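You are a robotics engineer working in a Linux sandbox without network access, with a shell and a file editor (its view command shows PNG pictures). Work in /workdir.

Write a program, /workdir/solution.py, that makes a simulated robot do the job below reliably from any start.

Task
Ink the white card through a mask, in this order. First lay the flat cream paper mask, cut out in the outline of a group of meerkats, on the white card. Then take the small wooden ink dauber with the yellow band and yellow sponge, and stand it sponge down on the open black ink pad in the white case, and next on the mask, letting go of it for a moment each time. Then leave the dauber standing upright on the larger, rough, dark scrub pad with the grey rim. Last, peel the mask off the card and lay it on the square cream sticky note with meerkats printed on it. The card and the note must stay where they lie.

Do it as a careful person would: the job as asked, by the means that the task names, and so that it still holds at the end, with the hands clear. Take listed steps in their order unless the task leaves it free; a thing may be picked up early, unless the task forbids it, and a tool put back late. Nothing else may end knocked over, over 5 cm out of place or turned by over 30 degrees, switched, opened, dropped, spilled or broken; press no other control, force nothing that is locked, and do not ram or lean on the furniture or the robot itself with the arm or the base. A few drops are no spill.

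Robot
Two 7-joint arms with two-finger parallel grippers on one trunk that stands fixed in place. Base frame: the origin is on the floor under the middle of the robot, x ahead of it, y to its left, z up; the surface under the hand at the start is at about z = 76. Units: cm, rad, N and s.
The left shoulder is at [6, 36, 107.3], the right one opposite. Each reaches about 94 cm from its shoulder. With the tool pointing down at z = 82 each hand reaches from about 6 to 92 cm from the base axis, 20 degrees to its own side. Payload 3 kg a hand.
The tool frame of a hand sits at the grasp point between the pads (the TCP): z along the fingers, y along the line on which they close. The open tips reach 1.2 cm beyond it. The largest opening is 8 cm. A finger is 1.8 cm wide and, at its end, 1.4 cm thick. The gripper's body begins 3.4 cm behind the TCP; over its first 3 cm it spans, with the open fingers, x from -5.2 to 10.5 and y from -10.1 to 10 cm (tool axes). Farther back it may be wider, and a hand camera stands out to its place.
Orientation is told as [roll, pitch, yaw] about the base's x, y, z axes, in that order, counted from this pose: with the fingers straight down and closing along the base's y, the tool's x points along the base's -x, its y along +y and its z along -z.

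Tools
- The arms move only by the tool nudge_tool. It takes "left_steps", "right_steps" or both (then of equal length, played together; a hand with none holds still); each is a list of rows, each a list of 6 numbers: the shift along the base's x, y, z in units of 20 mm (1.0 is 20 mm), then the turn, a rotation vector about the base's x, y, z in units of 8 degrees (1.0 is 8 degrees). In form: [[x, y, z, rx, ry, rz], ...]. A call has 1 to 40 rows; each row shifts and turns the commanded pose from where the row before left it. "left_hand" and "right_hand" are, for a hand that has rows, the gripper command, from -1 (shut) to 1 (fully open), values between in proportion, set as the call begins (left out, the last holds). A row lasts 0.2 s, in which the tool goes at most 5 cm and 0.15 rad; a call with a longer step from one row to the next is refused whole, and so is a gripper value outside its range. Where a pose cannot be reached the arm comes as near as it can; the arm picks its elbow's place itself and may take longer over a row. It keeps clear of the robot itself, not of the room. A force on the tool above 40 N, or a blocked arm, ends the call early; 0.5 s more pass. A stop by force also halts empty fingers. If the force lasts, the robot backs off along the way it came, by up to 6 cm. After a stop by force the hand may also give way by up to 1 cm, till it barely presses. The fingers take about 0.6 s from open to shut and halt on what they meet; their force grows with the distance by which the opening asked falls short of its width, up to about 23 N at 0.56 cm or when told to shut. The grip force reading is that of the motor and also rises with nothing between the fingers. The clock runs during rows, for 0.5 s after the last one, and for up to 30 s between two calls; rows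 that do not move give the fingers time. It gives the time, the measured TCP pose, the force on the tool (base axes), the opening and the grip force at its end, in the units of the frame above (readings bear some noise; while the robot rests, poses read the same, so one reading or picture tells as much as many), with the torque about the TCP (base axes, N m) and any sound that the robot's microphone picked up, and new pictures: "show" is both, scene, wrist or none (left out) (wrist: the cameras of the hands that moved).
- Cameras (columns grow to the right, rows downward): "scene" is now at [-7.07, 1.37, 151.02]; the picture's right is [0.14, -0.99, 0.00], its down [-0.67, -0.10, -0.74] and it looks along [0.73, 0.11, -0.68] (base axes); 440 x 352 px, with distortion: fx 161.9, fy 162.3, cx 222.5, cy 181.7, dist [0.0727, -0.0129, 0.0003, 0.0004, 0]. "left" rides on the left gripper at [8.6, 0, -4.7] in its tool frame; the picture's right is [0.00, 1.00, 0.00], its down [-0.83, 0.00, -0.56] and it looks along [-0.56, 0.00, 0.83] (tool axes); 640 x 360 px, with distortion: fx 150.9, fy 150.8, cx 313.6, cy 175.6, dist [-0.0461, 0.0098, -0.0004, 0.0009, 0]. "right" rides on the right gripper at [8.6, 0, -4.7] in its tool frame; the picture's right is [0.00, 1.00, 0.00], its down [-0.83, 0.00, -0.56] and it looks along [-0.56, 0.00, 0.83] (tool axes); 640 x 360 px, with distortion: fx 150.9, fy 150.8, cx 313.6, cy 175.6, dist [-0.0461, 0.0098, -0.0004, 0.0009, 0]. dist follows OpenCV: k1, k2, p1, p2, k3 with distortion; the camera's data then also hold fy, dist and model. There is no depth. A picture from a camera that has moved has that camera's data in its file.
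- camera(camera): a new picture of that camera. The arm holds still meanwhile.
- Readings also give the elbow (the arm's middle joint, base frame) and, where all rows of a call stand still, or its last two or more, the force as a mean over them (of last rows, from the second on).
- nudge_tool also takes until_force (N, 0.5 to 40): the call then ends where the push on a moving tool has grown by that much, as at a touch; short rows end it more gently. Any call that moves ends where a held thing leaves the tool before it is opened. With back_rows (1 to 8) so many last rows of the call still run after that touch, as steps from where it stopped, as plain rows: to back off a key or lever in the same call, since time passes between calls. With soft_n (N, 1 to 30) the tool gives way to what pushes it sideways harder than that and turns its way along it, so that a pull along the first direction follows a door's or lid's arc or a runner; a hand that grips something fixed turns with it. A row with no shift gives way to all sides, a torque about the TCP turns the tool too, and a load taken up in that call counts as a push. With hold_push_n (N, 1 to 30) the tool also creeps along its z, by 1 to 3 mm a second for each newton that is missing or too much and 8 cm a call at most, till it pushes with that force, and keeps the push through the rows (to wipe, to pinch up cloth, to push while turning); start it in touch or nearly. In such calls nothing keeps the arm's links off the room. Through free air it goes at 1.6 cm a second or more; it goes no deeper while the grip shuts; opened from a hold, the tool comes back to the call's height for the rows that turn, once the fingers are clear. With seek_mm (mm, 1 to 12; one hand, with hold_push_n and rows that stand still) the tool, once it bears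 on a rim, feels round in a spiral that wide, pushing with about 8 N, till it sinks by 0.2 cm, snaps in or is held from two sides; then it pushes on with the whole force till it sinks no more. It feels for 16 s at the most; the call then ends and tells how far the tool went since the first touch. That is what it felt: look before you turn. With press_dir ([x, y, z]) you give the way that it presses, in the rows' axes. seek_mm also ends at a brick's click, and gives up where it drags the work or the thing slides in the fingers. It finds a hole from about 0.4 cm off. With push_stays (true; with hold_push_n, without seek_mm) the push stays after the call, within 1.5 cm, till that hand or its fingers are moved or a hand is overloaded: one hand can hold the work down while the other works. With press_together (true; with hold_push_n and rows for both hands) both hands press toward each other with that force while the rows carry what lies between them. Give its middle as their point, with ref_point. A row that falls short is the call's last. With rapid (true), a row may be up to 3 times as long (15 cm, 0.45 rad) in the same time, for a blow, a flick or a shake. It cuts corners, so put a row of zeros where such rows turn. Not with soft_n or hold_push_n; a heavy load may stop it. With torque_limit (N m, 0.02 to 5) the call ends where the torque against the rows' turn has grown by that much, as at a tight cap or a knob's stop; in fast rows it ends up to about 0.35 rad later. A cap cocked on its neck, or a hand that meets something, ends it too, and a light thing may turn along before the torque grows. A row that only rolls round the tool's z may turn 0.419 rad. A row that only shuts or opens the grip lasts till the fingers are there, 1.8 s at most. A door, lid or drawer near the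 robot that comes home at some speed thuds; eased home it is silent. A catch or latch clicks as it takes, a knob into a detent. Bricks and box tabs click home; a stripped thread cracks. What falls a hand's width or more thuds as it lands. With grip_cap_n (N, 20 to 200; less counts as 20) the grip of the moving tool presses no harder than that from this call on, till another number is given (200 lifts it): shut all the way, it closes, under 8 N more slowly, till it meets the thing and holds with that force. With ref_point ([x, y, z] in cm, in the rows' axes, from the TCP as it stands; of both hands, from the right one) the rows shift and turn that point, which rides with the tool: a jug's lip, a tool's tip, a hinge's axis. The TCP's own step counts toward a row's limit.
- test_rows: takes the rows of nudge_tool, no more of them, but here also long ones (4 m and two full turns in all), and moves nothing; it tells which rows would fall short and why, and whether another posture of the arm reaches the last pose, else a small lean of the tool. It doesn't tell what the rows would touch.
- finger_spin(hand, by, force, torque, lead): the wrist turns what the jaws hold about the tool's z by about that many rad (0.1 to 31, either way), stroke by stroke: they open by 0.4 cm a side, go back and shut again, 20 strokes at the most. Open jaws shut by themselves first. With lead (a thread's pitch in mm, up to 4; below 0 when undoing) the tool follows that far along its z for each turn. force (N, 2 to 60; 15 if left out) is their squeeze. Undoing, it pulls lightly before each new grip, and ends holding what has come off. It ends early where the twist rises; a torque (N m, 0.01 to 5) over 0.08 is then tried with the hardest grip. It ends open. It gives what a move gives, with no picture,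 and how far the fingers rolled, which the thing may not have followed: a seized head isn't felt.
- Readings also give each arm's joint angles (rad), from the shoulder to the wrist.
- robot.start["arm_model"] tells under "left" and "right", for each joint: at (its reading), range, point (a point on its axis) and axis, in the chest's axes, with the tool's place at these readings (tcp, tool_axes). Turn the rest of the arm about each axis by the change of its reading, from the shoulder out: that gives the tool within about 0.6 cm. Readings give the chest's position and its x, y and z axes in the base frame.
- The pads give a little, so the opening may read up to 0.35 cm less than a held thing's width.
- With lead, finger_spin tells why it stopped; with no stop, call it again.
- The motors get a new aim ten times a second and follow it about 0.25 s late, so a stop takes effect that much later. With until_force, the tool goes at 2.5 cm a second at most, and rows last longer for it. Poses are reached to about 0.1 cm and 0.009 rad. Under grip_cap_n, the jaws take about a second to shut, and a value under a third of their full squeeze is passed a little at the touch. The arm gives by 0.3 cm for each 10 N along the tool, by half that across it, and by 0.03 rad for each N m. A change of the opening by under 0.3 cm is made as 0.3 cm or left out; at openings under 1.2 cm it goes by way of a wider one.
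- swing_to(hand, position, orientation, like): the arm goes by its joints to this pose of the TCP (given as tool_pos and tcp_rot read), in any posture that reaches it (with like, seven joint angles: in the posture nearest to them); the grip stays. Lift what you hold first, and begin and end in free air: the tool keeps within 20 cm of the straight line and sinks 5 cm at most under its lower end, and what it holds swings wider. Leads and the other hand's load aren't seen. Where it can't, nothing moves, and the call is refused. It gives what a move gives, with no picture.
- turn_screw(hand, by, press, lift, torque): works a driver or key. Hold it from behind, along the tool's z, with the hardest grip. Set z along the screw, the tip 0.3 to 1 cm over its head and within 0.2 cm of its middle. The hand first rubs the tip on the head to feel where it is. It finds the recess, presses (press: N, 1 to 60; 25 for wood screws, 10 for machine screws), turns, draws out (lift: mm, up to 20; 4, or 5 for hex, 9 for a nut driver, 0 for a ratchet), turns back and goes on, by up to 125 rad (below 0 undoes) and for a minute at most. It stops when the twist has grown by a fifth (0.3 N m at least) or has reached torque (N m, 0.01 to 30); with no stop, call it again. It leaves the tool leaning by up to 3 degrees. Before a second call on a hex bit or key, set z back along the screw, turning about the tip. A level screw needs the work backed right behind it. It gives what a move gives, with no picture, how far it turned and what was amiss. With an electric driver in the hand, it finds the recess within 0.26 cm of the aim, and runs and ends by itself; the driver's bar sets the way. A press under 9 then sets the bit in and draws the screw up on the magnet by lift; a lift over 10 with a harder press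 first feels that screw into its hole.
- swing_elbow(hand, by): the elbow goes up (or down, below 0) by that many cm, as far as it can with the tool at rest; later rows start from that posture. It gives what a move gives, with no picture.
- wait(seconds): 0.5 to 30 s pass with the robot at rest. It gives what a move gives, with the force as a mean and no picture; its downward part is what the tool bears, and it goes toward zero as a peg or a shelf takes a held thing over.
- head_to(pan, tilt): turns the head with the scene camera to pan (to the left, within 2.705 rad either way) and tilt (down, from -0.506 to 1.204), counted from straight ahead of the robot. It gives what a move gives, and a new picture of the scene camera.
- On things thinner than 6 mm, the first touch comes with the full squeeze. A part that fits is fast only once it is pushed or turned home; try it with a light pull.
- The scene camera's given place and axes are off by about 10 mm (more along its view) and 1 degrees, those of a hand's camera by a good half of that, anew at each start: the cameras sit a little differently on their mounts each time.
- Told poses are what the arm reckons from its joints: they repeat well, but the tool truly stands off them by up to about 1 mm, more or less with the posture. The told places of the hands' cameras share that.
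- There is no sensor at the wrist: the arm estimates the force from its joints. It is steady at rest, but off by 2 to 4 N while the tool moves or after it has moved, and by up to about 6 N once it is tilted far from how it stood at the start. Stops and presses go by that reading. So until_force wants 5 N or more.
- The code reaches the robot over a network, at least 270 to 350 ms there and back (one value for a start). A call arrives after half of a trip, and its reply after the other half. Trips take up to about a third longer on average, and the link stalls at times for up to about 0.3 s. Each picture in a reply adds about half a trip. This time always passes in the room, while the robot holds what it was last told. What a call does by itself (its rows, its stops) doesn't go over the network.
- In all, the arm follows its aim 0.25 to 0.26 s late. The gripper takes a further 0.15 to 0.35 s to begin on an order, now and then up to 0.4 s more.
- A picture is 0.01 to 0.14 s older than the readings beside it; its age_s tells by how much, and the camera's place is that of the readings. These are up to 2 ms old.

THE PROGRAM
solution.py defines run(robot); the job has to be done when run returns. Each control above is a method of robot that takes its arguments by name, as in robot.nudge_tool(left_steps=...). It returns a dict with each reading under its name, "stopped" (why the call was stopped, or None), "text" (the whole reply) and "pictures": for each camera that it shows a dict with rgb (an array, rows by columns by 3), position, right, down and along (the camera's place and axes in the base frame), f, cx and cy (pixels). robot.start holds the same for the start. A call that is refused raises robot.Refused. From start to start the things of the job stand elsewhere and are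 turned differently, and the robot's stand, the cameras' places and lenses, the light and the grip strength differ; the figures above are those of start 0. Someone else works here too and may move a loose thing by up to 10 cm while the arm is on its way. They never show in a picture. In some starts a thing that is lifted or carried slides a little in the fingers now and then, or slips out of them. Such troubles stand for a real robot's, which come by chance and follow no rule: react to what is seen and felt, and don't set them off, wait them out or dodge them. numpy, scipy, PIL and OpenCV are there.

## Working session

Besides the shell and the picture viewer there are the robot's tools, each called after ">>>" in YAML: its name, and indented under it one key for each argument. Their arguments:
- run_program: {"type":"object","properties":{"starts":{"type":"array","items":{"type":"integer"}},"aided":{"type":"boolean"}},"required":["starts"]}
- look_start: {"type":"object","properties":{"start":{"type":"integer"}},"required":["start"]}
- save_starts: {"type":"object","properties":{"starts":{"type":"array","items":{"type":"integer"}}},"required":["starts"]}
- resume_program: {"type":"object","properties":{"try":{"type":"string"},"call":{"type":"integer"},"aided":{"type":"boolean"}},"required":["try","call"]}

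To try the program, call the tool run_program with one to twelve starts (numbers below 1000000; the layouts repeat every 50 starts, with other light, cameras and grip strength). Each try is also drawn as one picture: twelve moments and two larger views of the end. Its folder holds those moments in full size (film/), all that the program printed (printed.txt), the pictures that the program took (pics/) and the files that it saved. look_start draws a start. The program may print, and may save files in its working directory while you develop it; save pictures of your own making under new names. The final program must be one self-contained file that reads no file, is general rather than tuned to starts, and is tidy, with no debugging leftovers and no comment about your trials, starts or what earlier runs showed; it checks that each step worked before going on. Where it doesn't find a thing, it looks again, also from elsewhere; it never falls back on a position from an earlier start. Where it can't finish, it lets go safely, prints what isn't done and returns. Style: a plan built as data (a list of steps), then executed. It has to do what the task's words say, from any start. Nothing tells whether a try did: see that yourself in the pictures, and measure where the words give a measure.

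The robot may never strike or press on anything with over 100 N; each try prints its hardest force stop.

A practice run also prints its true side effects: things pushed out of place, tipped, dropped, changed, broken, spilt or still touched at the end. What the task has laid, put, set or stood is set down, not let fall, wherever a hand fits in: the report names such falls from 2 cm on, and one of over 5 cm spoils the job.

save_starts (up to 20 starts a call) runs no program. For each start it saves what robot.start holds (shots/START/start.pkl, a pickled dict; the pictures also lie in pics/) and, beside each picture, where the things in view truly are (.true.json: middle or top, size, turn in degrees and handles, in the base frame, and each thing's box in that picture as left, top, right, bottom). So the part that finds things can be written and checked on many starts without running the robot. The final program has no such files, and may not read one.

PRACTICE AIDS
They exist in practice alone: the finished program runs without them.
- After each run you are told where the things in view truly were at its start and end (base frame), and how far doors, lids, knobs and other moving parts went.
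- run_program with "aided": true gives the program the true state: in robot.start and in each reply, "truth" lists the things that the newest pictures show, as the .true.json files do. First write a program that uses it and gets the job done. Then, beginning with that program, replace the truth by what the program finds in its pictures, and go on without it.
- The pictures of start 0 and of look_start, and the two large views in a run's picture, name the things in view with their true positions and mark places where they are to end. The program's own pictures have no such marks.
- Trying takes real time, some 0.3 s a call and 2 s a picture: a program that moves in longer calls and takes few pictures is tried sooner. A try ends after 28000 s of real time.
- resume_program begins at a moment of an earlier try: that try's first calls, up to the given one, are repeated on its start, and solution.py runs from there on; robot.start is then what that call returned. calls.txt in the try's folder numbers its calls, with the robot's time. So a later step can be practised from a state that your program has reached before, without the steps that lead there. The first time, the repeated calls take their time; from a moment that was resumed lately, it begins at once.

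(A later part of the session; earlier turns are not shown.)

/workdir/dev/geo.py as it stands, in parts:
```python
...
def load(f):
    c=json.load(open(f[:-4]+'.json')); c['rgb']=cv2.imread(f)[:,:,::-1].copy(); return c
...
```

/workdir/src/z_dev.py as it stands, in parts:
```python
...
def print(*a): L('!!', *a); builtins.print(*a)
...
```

>>> resume_program:
  try: "042_start17"
  call: 73
  aided: true

```text
start 17: the program ran to its end; ended at 157 s after 10 calls; force stops 0; side effects: mask is still touched; picture: runs/049_start17/film.png
truly, at the start (base frame, cm): flat meerkat mask middle [41.4, 5.0, 76.0], its own corners [[40.0, 8.4, 76.0], [40.0, 1.6, 76.0], [43.9, 3.8, 76.0], [44.1, 4.9, 76.0]], 100% lying open; white stamped card middle [55.9, 10.6, 76.3], its own corners [[50.8, 16.9, 76.3], [50.8, 4.2, 76.3], [61.0, 4.2, 76.3], [61.0, 16.9, 76.3]], 100% lying open; yellow ink dauber middle [29.0, -28.8, 78.5], turned 145.0 degrees; black ink pad middle [69.3, -11.2, 77.7], turned -84.0 degrees; stamp scrub pad middle [33.2, 36.9, 76.7], turned -49.0 degrees; stamped sticky note middle [53.8, -4.3, 76.5], its own corners [[50.0, -0.5, 76.3], [50.0, -8.1, 76.3], [57.6, -8.0, 76.8], [57.5, -0.4, 76.8]], 100% lying open; lid of the red ink pad middle [64.7, -40.0, 77.7], turned to -0.0 degrees (shut 0.0, open 170.0); red ink pad middle [65.0, -40.0, 76.7], turned -90.0 degrees; meerkat stamp middle [69.1, 14.4, 78.3], turned -87.0 degrees; cream card middle [51.5, -41.0, 76.0], its own corners [[47.5, -36.0, 76.0], [48.1, -46.4, 76.0], [55.5, -46.0, 76.0], [54.9, -35.6, 76.0]], 100% lying open; large acrylic block middle [69.8, 13.9, 77.1], turned -86.0 degrees; grid paper pad middle [61.7, 2.9, 76.1], turned -90.0 degrees;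 ink pad lid middle [69.3, -11.2, 76.7], turned -84.0 degrees; wooden sun stamp middle [82.5, -37.0, 77.2], turned -86.0 degrees; lid of the blue ink pad middle [64.7, -55.0, 77.7], turned to -0.0 degrees (shut 0.0, open 170.0); blue ink pad middle [65.0, -55.0, 76.7], turned -90.0 degrees
truly, at the end (base frame, cm): flat meerkat mask middle [61.0, 15.4, 88.1], its own corners [[60.0, 18.8, 87.4], [59.8, 12.1, 87.3], [62.0, 14.1, 89.8], [62.1, 15.2, 89.9]], 96% lying open; white stamped card middle [55.9, 10.6, 76.3], its own corners [[50.8, 16.9, 76.3], [50.8, 4.2, 76.3], [61.0, 4.2, 76.3], [61.0, 16.9, 76.3]], 100% lying open; yellow ink dauber middle [29.0, -28.8, 78.5], turned 145.0 degrees; black ink pad middle [69.3, -11.2, 77.7], turned -84.0 degrees; stamp scrub pad middle [33.2, 36.9, 76.7], turned -49.0 degrees; stamped sticky note middle [53.8, -4.3, 76.5], its own corners [[50.0, -0.5, 76.3], [50.0, -8.1, 76.3], [57.6, -8.0, 76.8], [57.5, -0.4, 76.8]], 100% lying open; meerkat stamp middle [69.1, 14.4, 78.3], turned -87.0 degrees; large acrylic block middle [69.8, 13.9, 77.1], turned -86.0 degrees; grid paper pad middle [61.7, 2.9, 76.1], turned -90.0 degrees; long acrylic block middle [88.0, 11.0, 76.8], turned -87.0 degrees; small acrylic block middle [87.0, 25.0, 76.8], turned -95.0 degrees; ink pad lid middle [69.3, -11.2, 76.7], turned -84.0 degrees; grass cling stamp middle [87.6, -1.0, 76.2], turned -84.0 degrees; blue cap middle [71.0, 48.0, 77.6], turned -90.0 degrees; blue ink cube middle [71.0, 48.0, 76.8], turned -90.0 degrees; star cling stamp middle [87.6, -8.5, 76.2], turned -100.0 degrees
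truly, parts that move: lid of the red ink pad turns from 0 (shut) to 170 (open) degrees: -0 at the start, -0 to -0 on the way, -0 at the end; lid of the blue ink pad turns from 0 (shut) to 170 (open) degrees: -0 at the start, -0 to -0 on the way, -0 at the end
start 133.8 [51.74, 9.23, 85.74] [-0.002, -0.002, 1.55] [2.86, -1.58, -1.58, 1.75, -1.58, 1.56, -0.08] [38.61, -36.91, 106.9] 0.08 
up 135.6 [41.75, -0.81, 95.69] [-0.005, -0.007, 1.548] [2.48, -1.38, -1.42, 2.25, -1.33, 1.56, 0.06] [35.3, -48.39, 114.71] 0.08 
swing 139.6 [41.81, -0.76, 95.64] [-0.004, -0.003, 1.548] [0.92, 0.03, -0.15, 2.36, 0.01, 0.75, -0.78] [12.41, -29.6, 138.71] 0.08 
ripper_width: 0.08
right_gripper_force: 24.7
right_joint angles: [0.925, 0.026, -0.148, 2.361, 0.007, 0.749, -0.777]
right_elbow: [12.41, -29.6, 138.71]
chest position: [-0.01, -0.02, 107.29]
chest axes: [[1.0, 0.0, 0.0001], [0.0, 1.0, 0.0001], [-0.0001, -0.0001, 1.0]]
head pan, tilt: [0.072, 0.937]
x 141.7 [53.73, 11.22, 83.71] [-0.002, -0.003, 1.548] [0.86, 0.67, -0.09, 1.72, 0.09, 0.74, -0.82] [23.6, -16.61, 126.9] 0.08 
go 145.7 [39.32, -25.36, 84.48] [-0.005, -0.009, 1.548] [0.57, -0.05, -0.28, 2.89, -0.03, 0.3, -1.23] [12.51, -34.5, 139.28] 0.08 
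go 147.6 [33.62, -27.19, 84.52] [-0.01, -0.004, 1.548] [1.13, -0.31, -1.09, 3.02, -0.82, 0.38, -0.7] [10.0, -44.6, 138.5] 0.08 
go 149.2 [39.31, -25.45, 90.0] [-0.007, -0.005, 1.548] [1.2, -0.43, -1.03, 2.85, -0.66, 0.62, -0.78] [9.2, -47.28, 137.79] 0.08 
swing 152.6 [39.35, -25.45, 90.05] [-0.009, -0.005, 1.548] [-0.02, -0.28, 0.38, 2.88, 0.21, 0.52, -1.39] [4.81, -32.9, 139.79] 0.08 
go 155.2 [62.02, -4.04, 91.08] [-0.005, -0.004, 1.548] [0.14, 0.51, 0.42, 1.84, -0.27, 0.84, -0.86] [27.4, -29.59, 131.11] 0.08 
go 157.2 [62.07, 14.89, 90.92] [-0.007, -0.004, 1.546] [0.48, 0.88, 0.39, 1.22, -0.34, 1.1, -0.65] [30.4, -19.69, 121.59] 0.08
```

```bash
cd /workdir; sed -n '/^  .5[0-9] /,/^  .135 /p' runs/042_start2/log.txt | awk 'NR<=75' | cut -c1-250; for d in 045 046 047; do cat runs/${d}_start2/printed.txt | cut -c1-150; done
```

```text
  .50 t99 r4 [56.33,-5.52,78.63] [0.007,-0.007,1.579] F[1,-0,1] w4.68 g0  
#50 tab 0.12 77.26
  .51 t100 r2 [57.09,-5.44,80.02] [0.005,0.002,1.580] F[-0,0,1] w4.68 g0  
  .52 t101 r1 [57.06,-5.46,79.98] [0.005,0.002,1.580] F[-0,-0,1] w4.68 g0  
#52 hover [56.28,-4.96,76.00] -0.2 s0.97 reach 2.10 T[56.3,-5.0,76.0][55.0,-1.6,76.0,55.0,-8.4,76.0,58.4,-6.2,76.2,58.4,-5.1,76.2]76.3
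  .53 t103 r2 [58.26,-5.55,78.46] [-0.002,0.000,1.562] F[-1,-1,2] w1.38 g0  
  .54 t105 r4 [58.26,-5.55,78.47] [-0.002,0.000,1.562] F[-1,-1,2] w1.38 g0  
  .55 t106 r4 [58.34,-5.41,77.46] [-0.002,0.000,1.570] F[-2,-1,1] w1.38 g0  
  .56 t108 r2 [58.26,-5.44,77.45] [-0.002,0.000,1.570] F[-2,-1,1] w1.38 g0  
  .57 t110 r4 [58.27,-5.45,77.45] [-0.002,0.000,1.562] F[-2,-1,1] w0.96 g0  
  .58 t112 r4 [58.26,-5.44,77.45] [-0.002,0.000,1.562] F[-1,-1,1] w0.52 g0  
  .59 t114 r4 [58.26,-5.45,77.45] [-0.002,0.000,1.562] F[-2,-1,1] w0.00 g35  
  .60 t120 r26 [54.65,-5.49,83.69] [-0.002,0.000,1.562] F[-1,-1,-0] w0.00 g36  
  .61 t121 r1 [54.65,-5.46,83.65] [-0.002,0.000,1.562] F[-1,-1,0] w0.00 g36  
#61 took [54.65,-5.46,83.65] w0.00 T[53.5,-4.9,81.1][52.6,-1.4,80.5,51.9,-8.1,80.4,54.6,-6.3,82.5,54.6,-5.2,82.5]82.5
  .62 t123 r2 [54.64,-5.50,84.24] [-0.002,0.000,1.562] F[0,-0,-0] w0.00 g35  
  .63 t124 r8 [55.53,-4.99,84.36] [-0.005,-0.004,1.560] F[20,10,2] w0.00 g35 STOP stopped in row 2 (right hand): the force on the tool passed its limit at 40 N (the readings are from after the stop); the commanded pose is now the measured one 
!! lay the mask on the card: the right hand was stopped in row 2 (right hand): the force on the tool passed its limit at 40 N (the readings are from after the stop); the commanded pose is now the measured one
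  .64 t126 r2 [56.13,-5.43,84.30] [0.004,0.000,1.567] F[2,-1,-0] w0.00 g36 STOP stopped in row 2 (right hand): the force on the tool passed its limit at 40 N (the readings are from after the stop); the commanded pose is now the measured one 
!! lay the mask on the card: the right hand was stopped in row 2 (right hand): the force on the tool passed its limit at 40 N (the readings are from after the stop); the commanded pose is now the measured one
  .65 t127 r3 [57.00,-5.22,83.82] [-0.019,-0.003,1.569] F[2,-0,-0] w0.00 g36 STOP stopped in row 3 (right hand): the force on the tool passed its limit at 40 N (the readings are from after the stop); the commanded pose is now the measured one 
!! lay the mask on the card: the right hand was stopped in row 3 (right hand): the force on the tool passed its limit at 40 N (the readings are from after the stop); the commanded pose is now the measured one
  .66 t129 r2 [56.63,-5.40,84.42] [-0.010,0.000,1.569] F[-5,-2,-2] w0.00 g36  
  .67 t130 r3 [56.87,-5.39,81.40] [-0.005,0.000,1.562] F[-1,-1,-1] w0.00 g36  
  .68 t132 r5 [56.89,-5.54,79.79] [-0.005,0.000,1.562] F[-0,-1,0] w0.00 g35  
  .69 t135 r12 [58.41,-5.55,77.54] [-0.004,0.000,1.562] F[-2,-1,1] w0.00 g36  
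  .70 t137 r4 [58.40,-5.53,77.58] [-0.005,0.000,1.562] F[-2,-1,1] w0.40 g0  
  .71 t140 r4 [58.40,-5.53,77.58] [-0.005,0.000,1.562] F[-2,-1,1] w1.00 g0  
  .72 t142 r4 [58.40,-5.53,77.58] [-0.005,0.000,1.562] F[-1,-0,1] w3.00 g0  
  .73 t144 r7 [58.34,-5.59,87.24] [-0.005,0.000,1.562] F[-0,-1,-2] w3.00 g0  
  .74 t145 r4 [70.98,3.55,87.85] [0.002,0.000,1.571] F[-0,-2,0] w3.00 g0  
  .75 t146 r1 [70.97,3.57,87.84] [-0.002,0.000,1.571] F[-0,-1,0] w3.00 g0  
#75 spot white card [70.93,0.53,76.33] -2.0 s0.66 T[70.9,0.6,76.3][6
  .76 t149 r4 [56.25,-1.94,87.46] [0.002,0.000,1.578] F[1,0,-0] w3.00 g0  
  .77 t150 r1 [56.28,-1.94,87.41] [0.004,0.002,1.578] F[1,0,-0] w3.00 g0  
#77 spot mask [56.87,-4.88,76.00] -7.8 s0.96 T[56.9,-4.8,76.0][
  .78 t153 r2 [57.51,-5.45,84.21] [0.004,0.002,1.435] F[-0,0,-1] w4.80 g0  
  .79 t154 r3 [57.53,-5.49,80.05] [-0.003,-0.007,1.434] F[1,-0,0] w4.80 g0  
  .80 t156 r2 [57.54,-5.50,80.06] [-0.005,0.000,1.435] F[0,-1,0] w4.80 g0  
  .81 t157 r1 [57.54,-5.49,80.06] [-0.005,0.000,1.435] F[0,-1,0] w4.80 g0  
#81 hover [56.85,-4.79,76.00] -7.8 s0.97 reach 1.70 T[56.9,-4.8,76.0][56.0,-1.3,76.0,55.1,-8.0,76.0,58.4,-6.3,76.4,58.3,-5.2,76.4]76.5
  .82 t159 r2 [58.38,-5.49,78.36] [0.003,0.004,1.435] F[0,-0,-0] w1.40 g0  
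  .83 t160 r4 [58.39,-5.49,78.36] [0.003,0.004,1.435] F[0,-0,-0] w1.40 g0  
  .84 t162 r4 [58.45,-5.49,77.41] [0.003,0.004,1.435] F[0,-0,1] w1.40 g0  
  .85 t164 r4 [58.44,-5.50,77.41] [0.003,0.004,1.435] F[0,0,1] w0.81 g0  
  .86 t166 r4 [58.44,-5.50,77.42] [0.003,0.004,1.435] F[1,-0,1] w0.59 g0  
  .87 t168 r4 [58.44,-5.50,77.42] [0.003,0.004,1.435] F[0,-0,1] w0.09 g40  
  .88 t174 r26 [54.85,-4.96,83.64] [0.003,0.004,1.435] F[1,-1,-2] w0.09 g39  
  .89 t175 r1 [54.86,-4.96,83.62] [0.003,0.004,1.435] F[1,-1,-2] w0.09 g38  
#89 took [54.86,-4.96,83.62] w0.09 T[54.1,-4.4,81.1][53.3,-0.9,80.5,52.8,-7.6,80.2,54.7,-5.8,82.6,54.9,-4.7,82.6]82.6
  .90 t177 r2 [54.79,-4.97,84.20] [0.001,0.002,1.435] F[0,-1,-2] w0.09 g39  
  .91 t179 r8 [71.01,3.49,87.84] [0.005,-0.004,1.571] F[-1,0,1] w0.09 g39  
  .92 t180 r1 [70.98,3.47,87.81] [0.002,-0.003,1.571] F[-2,1,0] w0.09 g39  
#92 spot white card [70.93,0.53,76.33] -1.0 s0.52 T[70.9,0.6,76.3][6
  .93 t182 r3 [70.72,-1.08,84.24] [0.000,-0.005,1.552] F[-1,-2,1] w0.09 g39  
  .94 t184 r2 [70.85,-1.24,81.59] [0.000,0.005,1.550] F[0,-2,-0] w0.09 g39  
  .95 t185 r4 [70.71,-1.14,80.09] [0.000,0.005,1.552] F[0,-0,0] w0.09 g39  
  .96 t188 r12 [72.22,-1.15,77.99] [0.000,0.005,1.552] F[-0,-1,0] w0.09 g39  
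  .97 t190 r4 [72.20,-1.14,77.97] [0.000,0.005,1.552] F[-0,-1,0] w0.38 g0  
  .98 t192 r4 [72.20,-1.14,77.97] [0.000,0.005,1.552] F[-0,-0,0] w0.96 g0  
  .99 t194 r4 [72.20,-1.14,77.97] [0.000,0.005,1.552] F[-0,-1,0] w2.96 g0  
  .100 t196 r5 [72.17,-1.23,84.13] [0.000,0.005,1.552] F[-0,-1,0] w2.96 g0  
  .101 t197 r2 [70.17,2.40,87.85] [-0.002,0.003,1.571] F[1,-1,1] w2.96 g0  
  .102 t198 r1 [70.20,2.36,87.85] [0.000,0.003,1.571] F[0,-1,0] w2.96 g0  
#102 spot mask [70.81,-0.76,76.33] -0.1 s0.95 T[70.8,-0.7,76.4][
    T[70.8,-0.7,76.4][69.5,2.7,76.4,69.4,-4.1,76.4,72.4,-2.0,77.0,72.3,-0.9,77.0]77.0 T[71.0,0.5,76.3][65.9,6.8,76.3,65.9,-5.9,76 T[50.0,-21.9,78.5] tilt 0 blot -1.00
== 102 stand the dauber on the ink pad
  .103 t203 r13 [62.07,-15.87,99.96] [0.000,-0.006,-0.005] F[1,-1,1] w2.96 g0  
  .104 t204 r1 [62.02,-15.87,99.95] [-0.001,-0.004,0.000] F[1,-2,1] w2.96 g0  
#104 spot ink pad [84.28,-20.97,78.60] 6.0 s0.58 T[84.3,-21.2,77.7]
  .105 t210 r13 [82.91,-18.21,90.16] [0.004,0.003,1.574] F[-1,-2,2] w2.96 g0  
  .106 t211 r1 [83.00,-18.19,90.08] [0.002,0.005,1.569] F[-1,-2,2] w2.96 g0  
#106 spot ink pad [84.72,-21.32,78.60] 7.0 s0.78 T[84.3,-21.2,77.7]
  .107 t215 r9 [50.05,-21.97,84.52] [-0.002,-0.002,1.569] F[0,-2,1] w2.96 g0  
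  .108 t217 r1 [49.93,-21.99,84.52] [-0.002,-0.002,1.569] F[1,-2,1] w2.96 g0  
left [42.02, 37.98, 99.99] [0.009, -0.485, -0.066, 2.754, -0.04, 0.874, -0.024] [-1.5, 36.61, 139.1]
right [55.53, -5.0, 84.36] [0.115, 0.496, 0.44, 2.087, -0.354, 0.623, -0.761] [27.11, -30.0, 131.48]
clock: 123.9
left_tool_pos: [42.02, 37.98, 99.99]
left_tcp_rot: [0.0, 0.002, 0.0]
left_contact_force: [-2.9, -0.8, -0.1]
left_moment: [0.1, -0.32, 0.0]
left_gripper_width: 8.0
left_gripper_force: 0.1
left_joint angles: [0.009, -0.485, -0.066, 2.754, -0.04, 0.874, -0.024]
left_elbow: [-1.5, 36.61, 139.1]
right_tool_pos: [55.53, -5.0, 84.36]
right_tcp_rot: [-0.005, -0.003, 1.56]
right_contact_force: [20.3, 10.3, 2.4]
right_moment: [-1.01, 1.82, 0.1]
right_gripper_width: 0.0
right_gripper_force: 35.5
right_joint angles: [0.115, 0.496, 0.44, 2.087, -0.354, 0.623, -0.761]
right_elbow: [27.11, -30.0
0 122.7 [54.63, -5.51, 84.24] [0.0, -0.3, -0.4] [-0.12, 0.03, -0.06] 0.0 35.5 
wait 124.0 [54.64, -5.49, 84.16] [-0.2, -0.2, -0.3] [-0.13, 0.05, 0.0] 0.0 34.7 
wait 125.4 [54.62, -5.49, 84.16] [-0.2, -0.4, -0.2] [-0.11, 0.05, 0.0] 0.0 35.3 
wait 126.8 [54.62, -5.49, 84.16] [-0.2, -0.1, -0.2] [-0.14, 0.05, 0.0] 0.0 35.3 
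x 128.3 [54.63, -5.47, 84.02] [0.2, -0.2, -0.4] [-0.11, -0.1, 0.01] 0.0 35.4 stopped in row 3 (right hand):
x 130.2 [57.09, -4.34, 84.29] [4.7, 0.5, -3.6] [-0.11, -0.22, 0.04] 0.0 36.6 stopped in row 3 (right hand):
x 132.3 [57.04, -4.34, 84.03] [0.3, -1.7, -0.8] [0.16, 0.09, -0.03] 0.0 36.1 stopped in row 3 (right hand):
x 133.8 [59.95, -3.24, 84.86] [-0.1, -1.1, 2.0] [-0.08, 0.02, -0.01] 0.0 36.0 
wait 135.1 [59.94, -3.24, 84.86] [0.0, -1.2, 2.1] [-0.06, 0.03, -0.01] 0.0 35.7 
cap 124.3 [54.63, -5.49, 84.16] [-1.8, -0.4, -0.8] 0.0 35.5 
x 125.9 [60.65, -3.04, 84.78] [-0.5, -0.8, -1.4] 0.0 34.8 
x 127.3 [62.86, -2.16, 84.93] [-0.7, -0.5, -0.3] 0.0 35.3 stopped in row 3 (right hand):
x 128.7 [60.68, -3.04, 84.76] [-0.2, -0.8, -0.3] 0.0 35.2 stopped in row 3 (right hand):
x 130.2 [54.71, -5.48, 84.11] [-0.4, -0.9, -0.7] 0.0 35.4 
cap 131.8 [54.71, -5.45, 84.11] [-0.5, -0.8, -0.7] 0.0 35.8 
x 133.3 [60.72, -3.05, 84.71] [0.0, -1.2, 0.5] 0.0 35.0 
x 134.6 [58.94, -3.73, 84.49] [-1.7, -0.6, 0.9] 0.0 35.1 stopped in row 3 (right hand):
cap 136.3 [58.93, -3.74, 84.48] [-1.5, -0.7, 1.1] 0.0 35.9 
x 137.7 [64.83, -1.31, 85.16] [-1.3, -0.9, 0.0] 0.0 36.5 
x 139.1 [63.07, -2.1, 84.92] [-1.3, -1.8, -1.1] 0.0 35.5 stopped in row 3 (right hand):
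```

```bash
cd /workdir; grep -h -B3 ' r26 ' runs/04[0-2]*/log.txt runs/03*/log.txt | grep -E 'r4 |r26 ' | awk '{for(i=1;i<=NF;i++) if($i ~ /^w[0-9]/) printf "%s %s  ", $i, $(i+1); if($3=="r26") print ""}' | sort | uniq -c | sort -k6 | head -80
```

```text
      1 w0.80 g0  w0.41 g0  w0.00 g29  w0.00 g26  
      1 w0.96 g0  w0.52 g0  w0.00 g35  w0.00 g36  
      1 w0.81 g0  w0.41 g0  w0.03 g23  w0.03 g23  
      1 w0.82 g0  w0.48 g0  w0.03 g37  w0.03 g37  
      1 w0.80 g0  w0.41 g0  w0.06 g29  w0.06 g29  
      2 w0.81 g0  w0.55 g0  w0.07 g25  w0.07 g25  
      1 w0.95 g0  w0.51 g0  w0.07 g37  w0.07 g37  
      1 w0.81 g0  w0.41 g0  w0.08 g23  w0.08 g23  
      1 w0.81 g0  w0.41 g0  w0.08 g24  w0.08 g24  
      1 w0.86 g0  w0.51 g0  w0.09 g22  w0.09 g22  
      1 w0.97 g0  w0.53 g0  w0.09 g22  w0.09 g22  
      1 w0.81 g0  w0.59 g0  w0.09 g40  w0.09 g39  
      1 w0.99 g0  w0.43 g0  w0.10 g29  w0.10 g29  
      1 w0.99 g0  w0.45 g0  w0.10 g29  w0.10 g29  
      1 w0.99 g0  w0.57 g0  w0.10 g29  w0.10 g29  
      1 w0.95 g0  w0.45 g0  w0.10 g39  w0.10 g39  
      1 w0.86 g0  w0.51 g0  w0.11 g22  w0.11 g22  
      1 w0.95 g0  w0.44 g0  w0.11 g22  w0.11 g22  
      1 w0.97 g0  w0.55 g0  w0.11 g22  w0.11 g22  
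      1 w0.97 g0  w0.51 g0  w0.11 g22  w0.11 g23  
      1 w0.81 g0  w0.54 g0  w0.11 g23  w0.11 g23  
      1 w1.00 g0  w0.57 g0  w0.11 g23  w0.11 g23  
      1 w1.00 g0  w0.57 g0  w0.11 g23  w0.11 g24  
      1 w0.84 g0  w0.46 g0  w0.11 g24  w0.11 g23  
      1 w0.92 g0  w0.46 g0  w0.11 g24  w0.11 g24  
      1 w0.81 g0  w0.41 g0  w0.11 g25  w0.11 g25  
      1 w0.89 g0  w0.57 g0  w0.14 g24  w0.14 g24  
```

```bash
cd /workdir; cat > dev/j.py <<'E'
import numpy as np, math
def run(robot):
    Z=[[0]*6]*4
    def g(w,**k):
        x=robot.nudge_tool(right_steps=Z,right_hand=w/4-1,**k); return '%.2f/%.0f'%(x['right_gripper_width'],x['right_gripper_force'])
    for w in (0.1,0.2,0.15,0.25,0.05):
        print(w,[ (g(w),g(0.55))[0] for k in range(5)])
    print('cap',[ (g(0.0,grip_cap_n=20),g(0.55))[0] for k in range(5)])
    print('cap .1',[ (g(0.1,grip_cap_n=20),g(0.55))[0] for k in range(5)])
E
cp dev/j.py solution.py
```

```text
(no output)
```

>>> resume_program:
  try: "042_start2"
  call: 58
  aided: true

```text
start 2: the program ran to its end; ended at 251 s after 70 calls; force stops 0; side effects: none; picture: runs/050_start2/film.png
truly, at the start (base frame, cm): flat meerkat mask middle [56.4, -5.0, 76.0], its own corners [[55.0, -1.6, 76.0], [55.0, -8.4, 76.0], [58.9, -6.2, 76.0], [59.1, -5.1, 76.0]], 100% lying open; white stamped card middle [70.9, 0.6, 76.3], its own corners [[65.8, 6.9, 76.3], [65.8, -5.8, 76.3], [76.0, -5.8, 76.3], [76.0, 6.9, 76.3]], 100% lying open; yellow ink dauber middle [59.1, -16.9, 78.5], turned -63.0 degrees; black ink pad middle [84.3, -21.2, 77.7], turned -84.0 degrees; stamp scrub pad middle [44.5, 29.2, 76.7], turned 24.0 degrees; stamped sticky note middle [68.8, -14.3, 76.5], its own corners [[65.0, -10.5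, 76.3], [65.0, -18.1, 76.3], [72.6, -18.0, 76.8], [72.5, -10.4, 76.8]], 100% lying open; cream card middle [66.5, -51.0, 76.0], its own corners [[62.5, -46.0, 76.0], [63.1, -56.4, 76.0], [70.5, -56.0, 76.0], [69.9, -45.6, 76.0]], 100% lying open; meerkat stamp middle [84.1, 4.4, 78.3], turned -87.0 degrees; blue cap middle [86.0, 38.0, 77.6], turned -90.0 degrees; large acrylic block middle [84.8, 3.9, 77.1], turned -86.0 degrees; blue ink cube middle [86.0, 38.0, 76.8], turned -90.0 degrees; lid of the red ink pad middle [79.7, -50.0, 77.7], turned to -0.0 degrees (shut 0.0, open 170.0); red cap middle [84.0, 45.0, 77.6], turned -90.0 degrees; red ink pad middle [80.0, -50.0, 76.7], turned -90.0 degrees; red ink cube middle [84.0, 45.0, 76.8], turned -90.0 degrees; ink pad lid middle [84.3, -21.2, 76.7], turned -84.0 degrees
truly, at the end (base frame, cm): flat meerkat mask middle [56.3, -5.0, 76.0], its own corners [[55.0, -1.6, 76.0], [55.0, -8.4, 76.0], [58.2, -6.2, 76.3], [58.2, -5.2, 76.2]], 100% lying open; white stamped card middle [70.9, 0.6, 76.3], its own corners [[65.8, 6.9, 76.3], [65.8, -5.8, 76.3], [76.0, -5.8, 76.3], [76.0, 6.9, 76.3]], 100% lying open; yellow ink dauber middle [50.0, -21.9, 78.5], turned -63.0 degrees; black ink pad middle [84.3, -21.2, 77.7], turned -84.0 degrees; stamp scrub pad middle [44.5, 29.2, 76.7], turned 24.0 degrees; stamped sticky note middle [68.8, -14.3, 76.5], its own corners [[65.0, -10.5, 76.3], [65.0, -18.1, 76.3], [72.6, -18.0, 76.8], [72.5, -10.4, 76.8]], 100% lying open; grid paper pad middle [76.7, -7.1, 76.1], turned -90.0 degrees; meerkat stamp middle [84.1, 4.4, 78.3], turned -87.0 degrees; large acrylic block middle [84.8, 3.9, 77.1], turned -86.0 degrees; ink pad lid middle [84.3, -21.2, 76.7], turned -84.0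 degrees; disc magnet middle [66.3, 58.6, 77.4], turned -90.0 degrees; disc magnet middle [69.0, 58.6, 77.4], turned -90.0 degrees
truly, parts that move: lid of the red ink pad turns from 0 (shut) to 170 (open) degrees: -0 at the start, -0 to -0 on the way, -0 at the end
0.1 ['0.00/36', '0.00/37', '0.00/38', '0.00/39', '0.00/39']
0.2 ['0.20/0', '0.17/0', '0.16/1', '0.29/0', '0.26/0']
0.15 ['0.00/36', '0.00/38', '0.00/38', '0.00/36', '0.00/38']
0.25 ['0.20/0', '0.23/0', '0.30/0', '0.21/0', '0.25/0']
0.05 ['0.00/37', '0.00/40', '0.00/39', '0.00/37', '0.00/37']
cap ['0.07/18', '0.05/22', '0.03/25', '0.00/25', '0.07/18']
cap .1 ['0.05/23', '0.03/25', '0.00/25', '0.07/18', '0.04/22']
```

```bash
cd /workdir; cat > dev/j.py <<'E'
import numpy as np, math
def run(robot):
    Z=[[0]*6]*4
    def g(w,**k):
        x=robot.nudge_tool(right_steps=Z+Z,right_hand=w/4-1,**k); return '%.2f/%.0f'%(x['right_gripper_width'],x['right_gripper_force'])
    def mv(rows):
        x=robot.nudge_tool(right_steps=[[a/2,b/2,c/2,0,0,0] for a,b,c in rows]); return x
    print(g(0.0,grip_cap_n=20))
    x=mv([(-0.07, 0, 0.1)] * 6 + [(-0.2, 0, 0.27)] * 12 + [(-0.1, 0, 0.3)] * 10)
    out=[]
    for k in range(16):
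        s=1 if k%2==0 else -1
        x=mv([(2.0*s,0.8*s,0)]*4); out.append('%.2f/%.0f%s'%(x['right_gripper_width'],x['right_gripper_force'],' STOP' if x['stopped'] else ''))
    print(out)
E
cp dev/j.py solution.py
```

```text
(no output)
```

>>> resume_program:
  try: "042_start2"
  call: 58
  aided: true

```text
start 2: the program ran to its end; ended at 148 s after 18 calls; force stops 0; side effects: mask is still touched; picture: runs/051_start2/film.png
truly, at the start (base frame, cm): flat meerkat mask middle [56.4, -5.0, 76.0], its own corners [[55.0, -1.6, 76.0], [55.0, -8.4, 76.0], [58.9, -6.2, 76.0], [59.1, -5.1, 76.0]], 100% lying open; white stamped card middle [70.9, 0.6, 76.3], its own corners [[65.8, 6.9, 76.3], [65.8, -5.8, 76.3], [76.0, -5.8, 76.3], [76.0, 6.9, 76.3]], 100% lying open; yellow ink dauber middle [59.1, -16.9, 78.5], turned -63.0 degrees; black ink pad middle [84.3, -21.2, 77.7], turned -84.0 degrees; stamp scrub pad middle [44.5, 29.2, 76.7], turned 24.0 degrees; stamped sticky note middle [68.8, -14.3, 76.5], its own corners [[65.0, -10.5, 76.3], [65.0, -18.1, 76.3], [72.6, -18.0, 76.8], [72.5, -10.4, 76.8]], 100% lying open; cream card middle [66.5, -51.0, 76.0], its own corners [[62.5, -46.0, 76.0], [63.1, -56.4, 76.0], [70.5, -56.0, 76.0], [69.9, -45.6, 76.0]], 100% lying open; meerkat stamp middle [84.1, 4.4, 78.3], turned -87.0 degrees; blue cap middle [86.0, 38.0, 77.6], turned -90.0 degrees; large acrylic block middle [84.8, 3.9, 77.1], turned -86.0 degrees; blue ink cube middle [86.0, 38.0, 76.8], turned -90.0 degrees; lid of the red ink pad middle [79.7, -50.0, 77.7], turned to -0.0 degrees (shut 0.0, open 170.0); red cap middle [84.0, 45.0, 77.6], turned -90.0 degrees; red ink pad middle [80.0, -50.0, 76.7], turned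 -90.0 degrees; red ink cube middle [84.0, 45.0, 76.8], turned -90.0 degrees; ink pad lid middle [84.3, -21.2, 76.7], turned -84.0 degrees
truly, at the end (base frame, cm): flat meerkat mask middle [53.4, -5.1, 81.5], its own corners [[52.2, -1.6, 80.8], [52.3, -8.4, 80.6], [54.4, -6.3, 83.0], [54.4, -5.2, 83.0]], 96% lying open; white stamped card middle [70.9, 0.6, 76.3], its own corners [[65.8, 6.9, 76.3], [65.8, -5.8, 76.3], [76.0, -5.8, 76.3], [76.0, 6.9, 76.3]], 100% lying open; yellow ink dauber middle [50.0, -21.9, 78.5], turned -63.0 degrees; black ink pad middle [84.3, -21.2, 77.7], turned -84.0 degrees; stamp scrub pad middle [44.5, 29.2, 76.7], turned 24.0 degrees; stamped sticky note middle [68.8, -14.3, 76.5], its own corners [[65.0, -10.5, 76.3], [65.0, -18.1, 76.3], [72.6, -18.0, 76.8], [72.5, -10.4, 76.8]], 100% lying open; grid paper pad middle [76.7, -7.1, 76.1], turned -90.0 degrees; meerkat stamp middle [84.1, 4.4, 78.3], turned -87.0 degrees; large acrylic block middle [84.8, 3.9, 77.1], turned -86.0 degrees; ink pad lid middle [84.3, -21.2, 76.7], turned -84.0 degrees; disc magnet middle [66.3, 58.6, 77.4], turned -90.0 degrees
truly, parts that move: lid of the red ink pad turns from 0 (shut) to 170 (open) degrees: -0 at the start, -0 to -0 on the way, -0 at the end
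0.07/24
['0.07/24', '0.07/24', '0.07/24', '0.07/24', '0.07/24', '0.07/24', '0.07/24', '0.07/24', '0.07/24', '0.07/24', '0.07/24', '0.07/24', '0.07/24', '0.07/24', '0.07/24', '0.07/24']
```

```bash
cd /workdir; cat > dev/moved.py <<'E'
import pickle,glob,sys,numpy as np
pat=sys.argv[1] if len(sys.argv)>1 else '0'
for f in sorted(glob.glob(f'/workdir/runs/{pat}*/rec.pkl')):
    try: R=pickle.load(open(f,'rb'))
    except Exception as e: continue
    last={}
    out=[]
    for r in R:
        for k,t in (r.get('truth') or {}).items():
            if not t: continue
            c=np.array(t['centre'][:2])
            if k in last and np.linalg.norm(c-last[k][0])>1.5:
                first = k not in last.get('_m',set())
                if k in ('mask','dauber') and not first: pass
                else: out.append('%s %s->%s n%d..%d tcp %s->%s'%(k,last[k][0],c,last[k][1],r['n'],last[k][2].round(0),r['tcp'].round(0)))
                last.setdefault('_m',set()).add(k)
            last[k]=(c,r['n'],r['tcp'])
    o=[x for x in out if not x.startswith(('mask','dauber')) or int(x.split(' n')[1].split('..')[1].split()[0])-int(x.split(' n')[1].split('..')[0])<8]
    print(f.split('/')[-2],len(R),'; '.join(o))
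E
python3 dev/moved.py | awk 'NF>2' | cut -c1-260; python3 dev/moved.py | wc -l
```

```text
0Traceback (most recent call last):
  File "/workdir/dev/moved.py", line 17, in <module>
    last[k]=(c,r['n'],r['tcp'])
               ~^^^^^
KeyError: 'n'
Traceback (most recent call last):
  File "/workdir/dev/moved.py", line 17, in <module>
    last[k]=(c,r['n'],r['tcp'])
               ~^^^^^
KeyError: 'n'
```

```bash
cd /workdir; sed -i "s/^    last={}$/    last={}\n    if not R or not isinstance(R[0],dict) or 'n' not in R[0]: continue/" dev/moved.py; python3 dev/moved.py | awk 'NF>2' | cut -c1-260; python3 dev/moved.py | wc -l; ls runs/041_start3; cat runs/041_start3/printed.txt | head
```

```text
030_start0 83 dauber [ 63.8 -45.7]->[ 79.7 -23.4] n66..73 tcp [ 64. -46.  85.]->[ 80. -23.  90.]; white card [66.1 -4.4]->[64.  -4.3] n145..153 tcp [67. -5. 80.]->[65. -5. 83.]; white card [64.  -4.3]->[ 63.4 -15.7] n153..156 tcp [65. -5. 83.]->[ 64. -16.  88.
030_start14 48 dauber [ 23.6 -10.3]->[69.8 -8.3] n66..73 tcp [ 24. -10.  85.]->[70. -8. 90.]
030_start2 74 white card [71.   0.6]->[68.7  0.5] n193..201 tcp [72. -0. 80.]->[69.  0. 83.]; white card [68.7  0.5]->[ 68.  -10.8] n201..204 tcp [69.  0. 83.]->[ 69. -11.  88.]; white card [ 68.  -10.8]->[ 71.2 -10.8] n204..206 tcp [ 69. -11.  88.]->[ 72. -11
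030_start22 79 dauber [ 39.  -39.5]->[ 69.8 -18. ] n62..69 tcp [ 39. -39.  85.]->[ 70. -18.  90.]; white card [55.7  0.6]->[53.8  0.7] n141..149 tcp [57.  0. 80.]->[54.  0. 83.]; white card [53.8  0.7]->[ 53.4 -10.8] n149..152 tcp [54.  0. 83.]->[ 54. -11.  88
030_start5 44 dauber [ 50.5 -23.4]->[ 74.7 -18.3] n63..70 tcp [ 51. -23.  84.]->[ 75. -18.  90.]
037_start0 45 dauber [ 63.8 -45.7]->[ 79.7 -23.2] n60..67 tcp [ 64. -46.  84.]->[ 80. -23.  90.]
037_start14 47 dauber [ 23.6 -10.3]->[69.6 -8.3] n68..75 tcp [ 24. -10.  84.]->[70. -8. 90.]
24
calls.txt
film
film.png
log.txt
pics
printed.txt
rec.pkl
solution.py
```

```bash
cd /workdir; for d in runs/*_start3; do echo "# $d"; grep -h -B1 'spot scrub' $d/log.txt 2>/dev/null | cut -c1-130; done; grep -n '^3 \|^3:' layouts.txt | cut -c1-400; head -3 layouts.txt | cut -c1-300
```

```text
# runs/003_start3
# runs/004_start3
# runs/005_start3
# runs/006_start3
# runs/007_start3
# runs/008_start3
# runs/009_start3
# runs/010_start3
# runs/011_start3
# runs/012_start3
# runs/013_start3
# runs/014_start3
# runs/015_start3
# runs/016_start3
# runs/017_start3
# runs/018_start3
# runs/019_start3
# runs/020_start3
# runs/021_start3
# runs/022_start3
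# runs/023_start3
# runs/024_start3
# runs/026_start3
# runs/027_start3
# runs/028_start3
# runs/029_start3
# runs/034_start3
# runs/037_start3
# runs/040_start3
# runs/041_start3
  .123 t238 l1 [62.05,16.06,99.99] [0.000,0.000,0.000] F[-0,-0,1] w4.00 g0  
#123 spot scrub pad none T[30.8,41.6,76.7] 
--
  .125 t245 l1 [37.97,21.97,99.99] [0.000,0.000,0.000] F[1,-1,2] w4.00 g0  
#125 spot scrub pad [30.57,41.57,77.40] -0.0 s0.79 T[30.8,41.6,76.7] 
--
  .128 t254 l1 [34.83,38.94,88.85] [0.003,-0.003,-1.562] F[-1,-2,1] w4.00 g0  
#128 spot scrub pad [30.77,41.77,77.40] -0.0 s0.78 T[30.8,41.6,76.7] 
--
  .156 t311 l1 [34.91,39.28,88.93] [0.002,0.000,-1.574] F[-2,-2,1] w4.96 g0  
#156 spot scrub pad [30.77,41.77,77.40] -0.0 s0.77 T[30.8,41.6,76.7] 
25:3 L [56.16, 20.26, 108.61] R [50.38, -20.01, 102.44] [0.056, 1.044] [0.01, -0.01, 107.3]
0 L [59.36, 10.16, 108.76] R [53.77, -34.5, 100.87] [0.145, 0.744] [-0.01, -0.01, 107.28]
    flat meerkat mask [51.4, -10.0, 76.0]   [[50.0, -6.6, 76.0], [50.0, -13.4, 76.0], [53.9, -11.2, 76.0], [54.1, -10.1, 76.0]] 76.0
    white stamped card [65.9, -4.5, 76.3]   [[60.8, 1.9, 76.3], [60.8, -10.8, 76.3], [71.0, -10.8, 76.3], [71.0, 1.9, 76.3]] 76.3
```

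```bash
cd /workdir; sed -n 25,33p layouts.txt | cut -c1-150; python3 - <<'E'
import pickle
R=pickle.load(open('/workdir/runs/041_start3/rec.pkl','rb'))
for r in R:
    t=r['truth']['scrub pad']
    print(r['n'],r['cam'],r['tcp'].round(0),t and t['centre'], end=' | ')
E
```

```text
3 L [56.16, 20.26, 108.61] R [50.38, -20.01, 102.44] [0.056, 1.044] [0.01, -0.01, 107.3]
    flat meerkat mask [41.4, 0.0, 76.0]   [[40.0, 3.4, 76.0], [40.0, -3.4, 76.0], [43.9, -1.2, 76.0], [44.1, -0.1, 76.0]] 76.0
    white stamped card [55.9, 5.6, 76.3]   [[50.8, 11.9, 76.3], [50.8, -0.8, 76.3], [61.0, -0.8, 76.3], [61.0, 11.9, 76.3]] 76.3
    stamped sticky note [53.8, -9.3, 76.5]   [[50.0, -5.5, 76.3], [50.0, -13.1, 76.3], [57.6, -13.0, 76.8], [57.5, -5.4, 76.8]] 76.8
    yellow ink dauber [34.3, -23.3, 78.5] 70.0 [2.1, 2.1, 5.0]  
    black ink pad [69.3, -16.2, 77.7] -84.0 [9.1, 10.4, 1.8]  
    stamp scrub pad [30.8, 41.6, 76.7] -180.0 [15.0, 10.5, 1.4]  
    grid paper pad [61.7, -2.1, 76.1] -90.0 [43.2, 27.9, 0.3]  
4 L [53.95, 18.02, 99.72] R [48.05, -34.14, 101.66] [0.157, 0.915] [-0.0, 0.01, 107.28]
4 right [ 32. -12.  88.] [30.8, 41.6, 76.7] | 6 right [ 32. -12.  88.] [30.8, 41.6, 76.7] | 8 right [ 32. -12.  88.] [30.8, 41.6, 76.7] | 10 right [ 62. -16. 100.] [30.8, 41.6, 76.7] | 12 right [ 38. -22. 100.] [30.8, 41.6, 76.7] | 14 right [41.  3. 88.] [30.8, 41.6, 76.7] | 16 right [ 62. -16. 100.] [30.8, 41.6, 76.7] | 18 right [ 38. -22. 100.] [30.8, 41.6, 76.7] | 21 right [ 34. -23.  84.] [30.8, 41.6, 76.7] | 25 right [62. -4. 91.] [30.8, 41.6, 76.7] | 27 right [ 62. -16.  91.] [30.8, 41.6, 76.7] | 29 right [62. 10. 91.] [30.8, 41.6, 76.7] | 31 right [56.  9. 88.] [30.8, 41.6, 76.7] | 33 right [41.  3. 88.] [30.8, 41.6, 76.7] | 37 right [42. -1. 80.] [30.8, 41.6, 76.7] | 43 right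 [42. -1. 80.] [30.8, 41.6, 76.7] | 52 right [40. -1. 84.] [30.8, 41.6, 76.7] | 55 right [56.  9. 88.] [30.8, 41.6, 76.7] | 66 right [55.  7. 88.] [30.8, 41.6, 76.7] | 68 right [ 62. -16. 100.] [30.8, 41.6, 76.7] | 70 right [ 70. -13.  90.] [30.8, 41.6, 76.7] | 73 right [ 34. -23.  84.] [30.8, 41.6, 76.7] | 91 right [ 70. -16.  87.] [30.8, 41.6, 76.7] | 93 right [ 70. -13.  90.] [30.8, 41.6, 76.7] | 95 right [55.  7. 88.] [30.8, 41.6, 76.7] | 97 right [ 70. -16.  87.] [30.8, 41.6, 76.7] | 112 right [55.  4. 85.] [30.8, 41.6, 76.7] | 117 left [32. 12. 88.] [30.8, 41.6, 76.7] | 119 left [32. 12. 88.] [30.8, 41.6, 76.7] | 121 left [32. 12. 88.] [30.8, 41.6, 76.7] | 123 left [ 62.  16. 100.] [30.8, 41.6, 76.7] | 125 left [ 38.  22. 100.] [30.8, 41.6, 76.7] | 128 left [35. 39. 89.] [30.8, 41.6, 76.7] | 131 left [56.  4. 85.] [30.8, 41.6, 76.7] | 152 left [34. 43. 86.] [30.8, 41.6, 76.7] | 156 left [35. 39. 89.] [30.8, 41.6, 76.7] | 160 right [62. -4. 91.] [30.8, 41.6, 76.7] | 162 right [54. -6. 88.] [30.8, 41.6, 76.7] | 164 right [55.  7. 88.] [30.8, 41.6, 76.7] | 166 right [56.  8. 88.] [30.8, 41.6, 76.7] | 175 right [56.  4. 80.] [30.8, 41.6, 76.7] | 183 right [53.  4. 84.] [30.8, 41.6, 76.7] | 188 right [54. -6. 88.] [30.8, 41.6, 76.7] | 199 right [54. -6. 88.] [30.8, 41.6, 76.7] | 
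```

```bash
cd /workdir; python3 - <<'E'
import glob,re
for f in sorted(glob.glob('runs/0[34]*/log.txt')):
    L=open(f).read().split('\n')
    g=None
    for i,l in enumerate(L):
        m=re.match(r'  \.(\d+) t(\d+) (\w+) \[(.*?)\].* w([\d.]+) g(\d+)',l)
        if m:
            w,gf=float(m[5]),int(m[6])
            if gf>8 and w>1 and g is None: g=(int(m[2]),m[4],m[1])
            elif g and (w<0.8 or 'left the tool' in l): print(f.split('/')[1],'SLIP after',int(m[2])-g[0],'s',g[1],'->',m[4],'call',m[1], 'w',w); g=None
            elif g and gf<3: g=None
E
```

```text
030_start14 SLIP after 4 s 56.33,10.38,80.25 -> 51.76,30.34,88.34 call 124 w 0.0
030_start33 SLIP after 5 s 41.07,-13.42,79.96 -> 43.42,-34.13,83.81 call 29 w 0.0
037_start3 SLIP after 3 s 34.22,-23.34,79.96 -> 42.11,-21.15,85.53 call 75 w 0.0
037_start33 SLIP after 3 s 60.98,-10.94,80.37 -> 52.18,-2.05,85.51 call 141 w 0.0
037_start33 SLIP after 13 s 49.00,-4.87,77.64 -> 29.93,23.31,84.80 call 157 w 0.0
042_start33 SLIP after 2 s 32.05,-3.93,79.98 -> 32.05,-3.95,84.20 call 89 w 0.0
```

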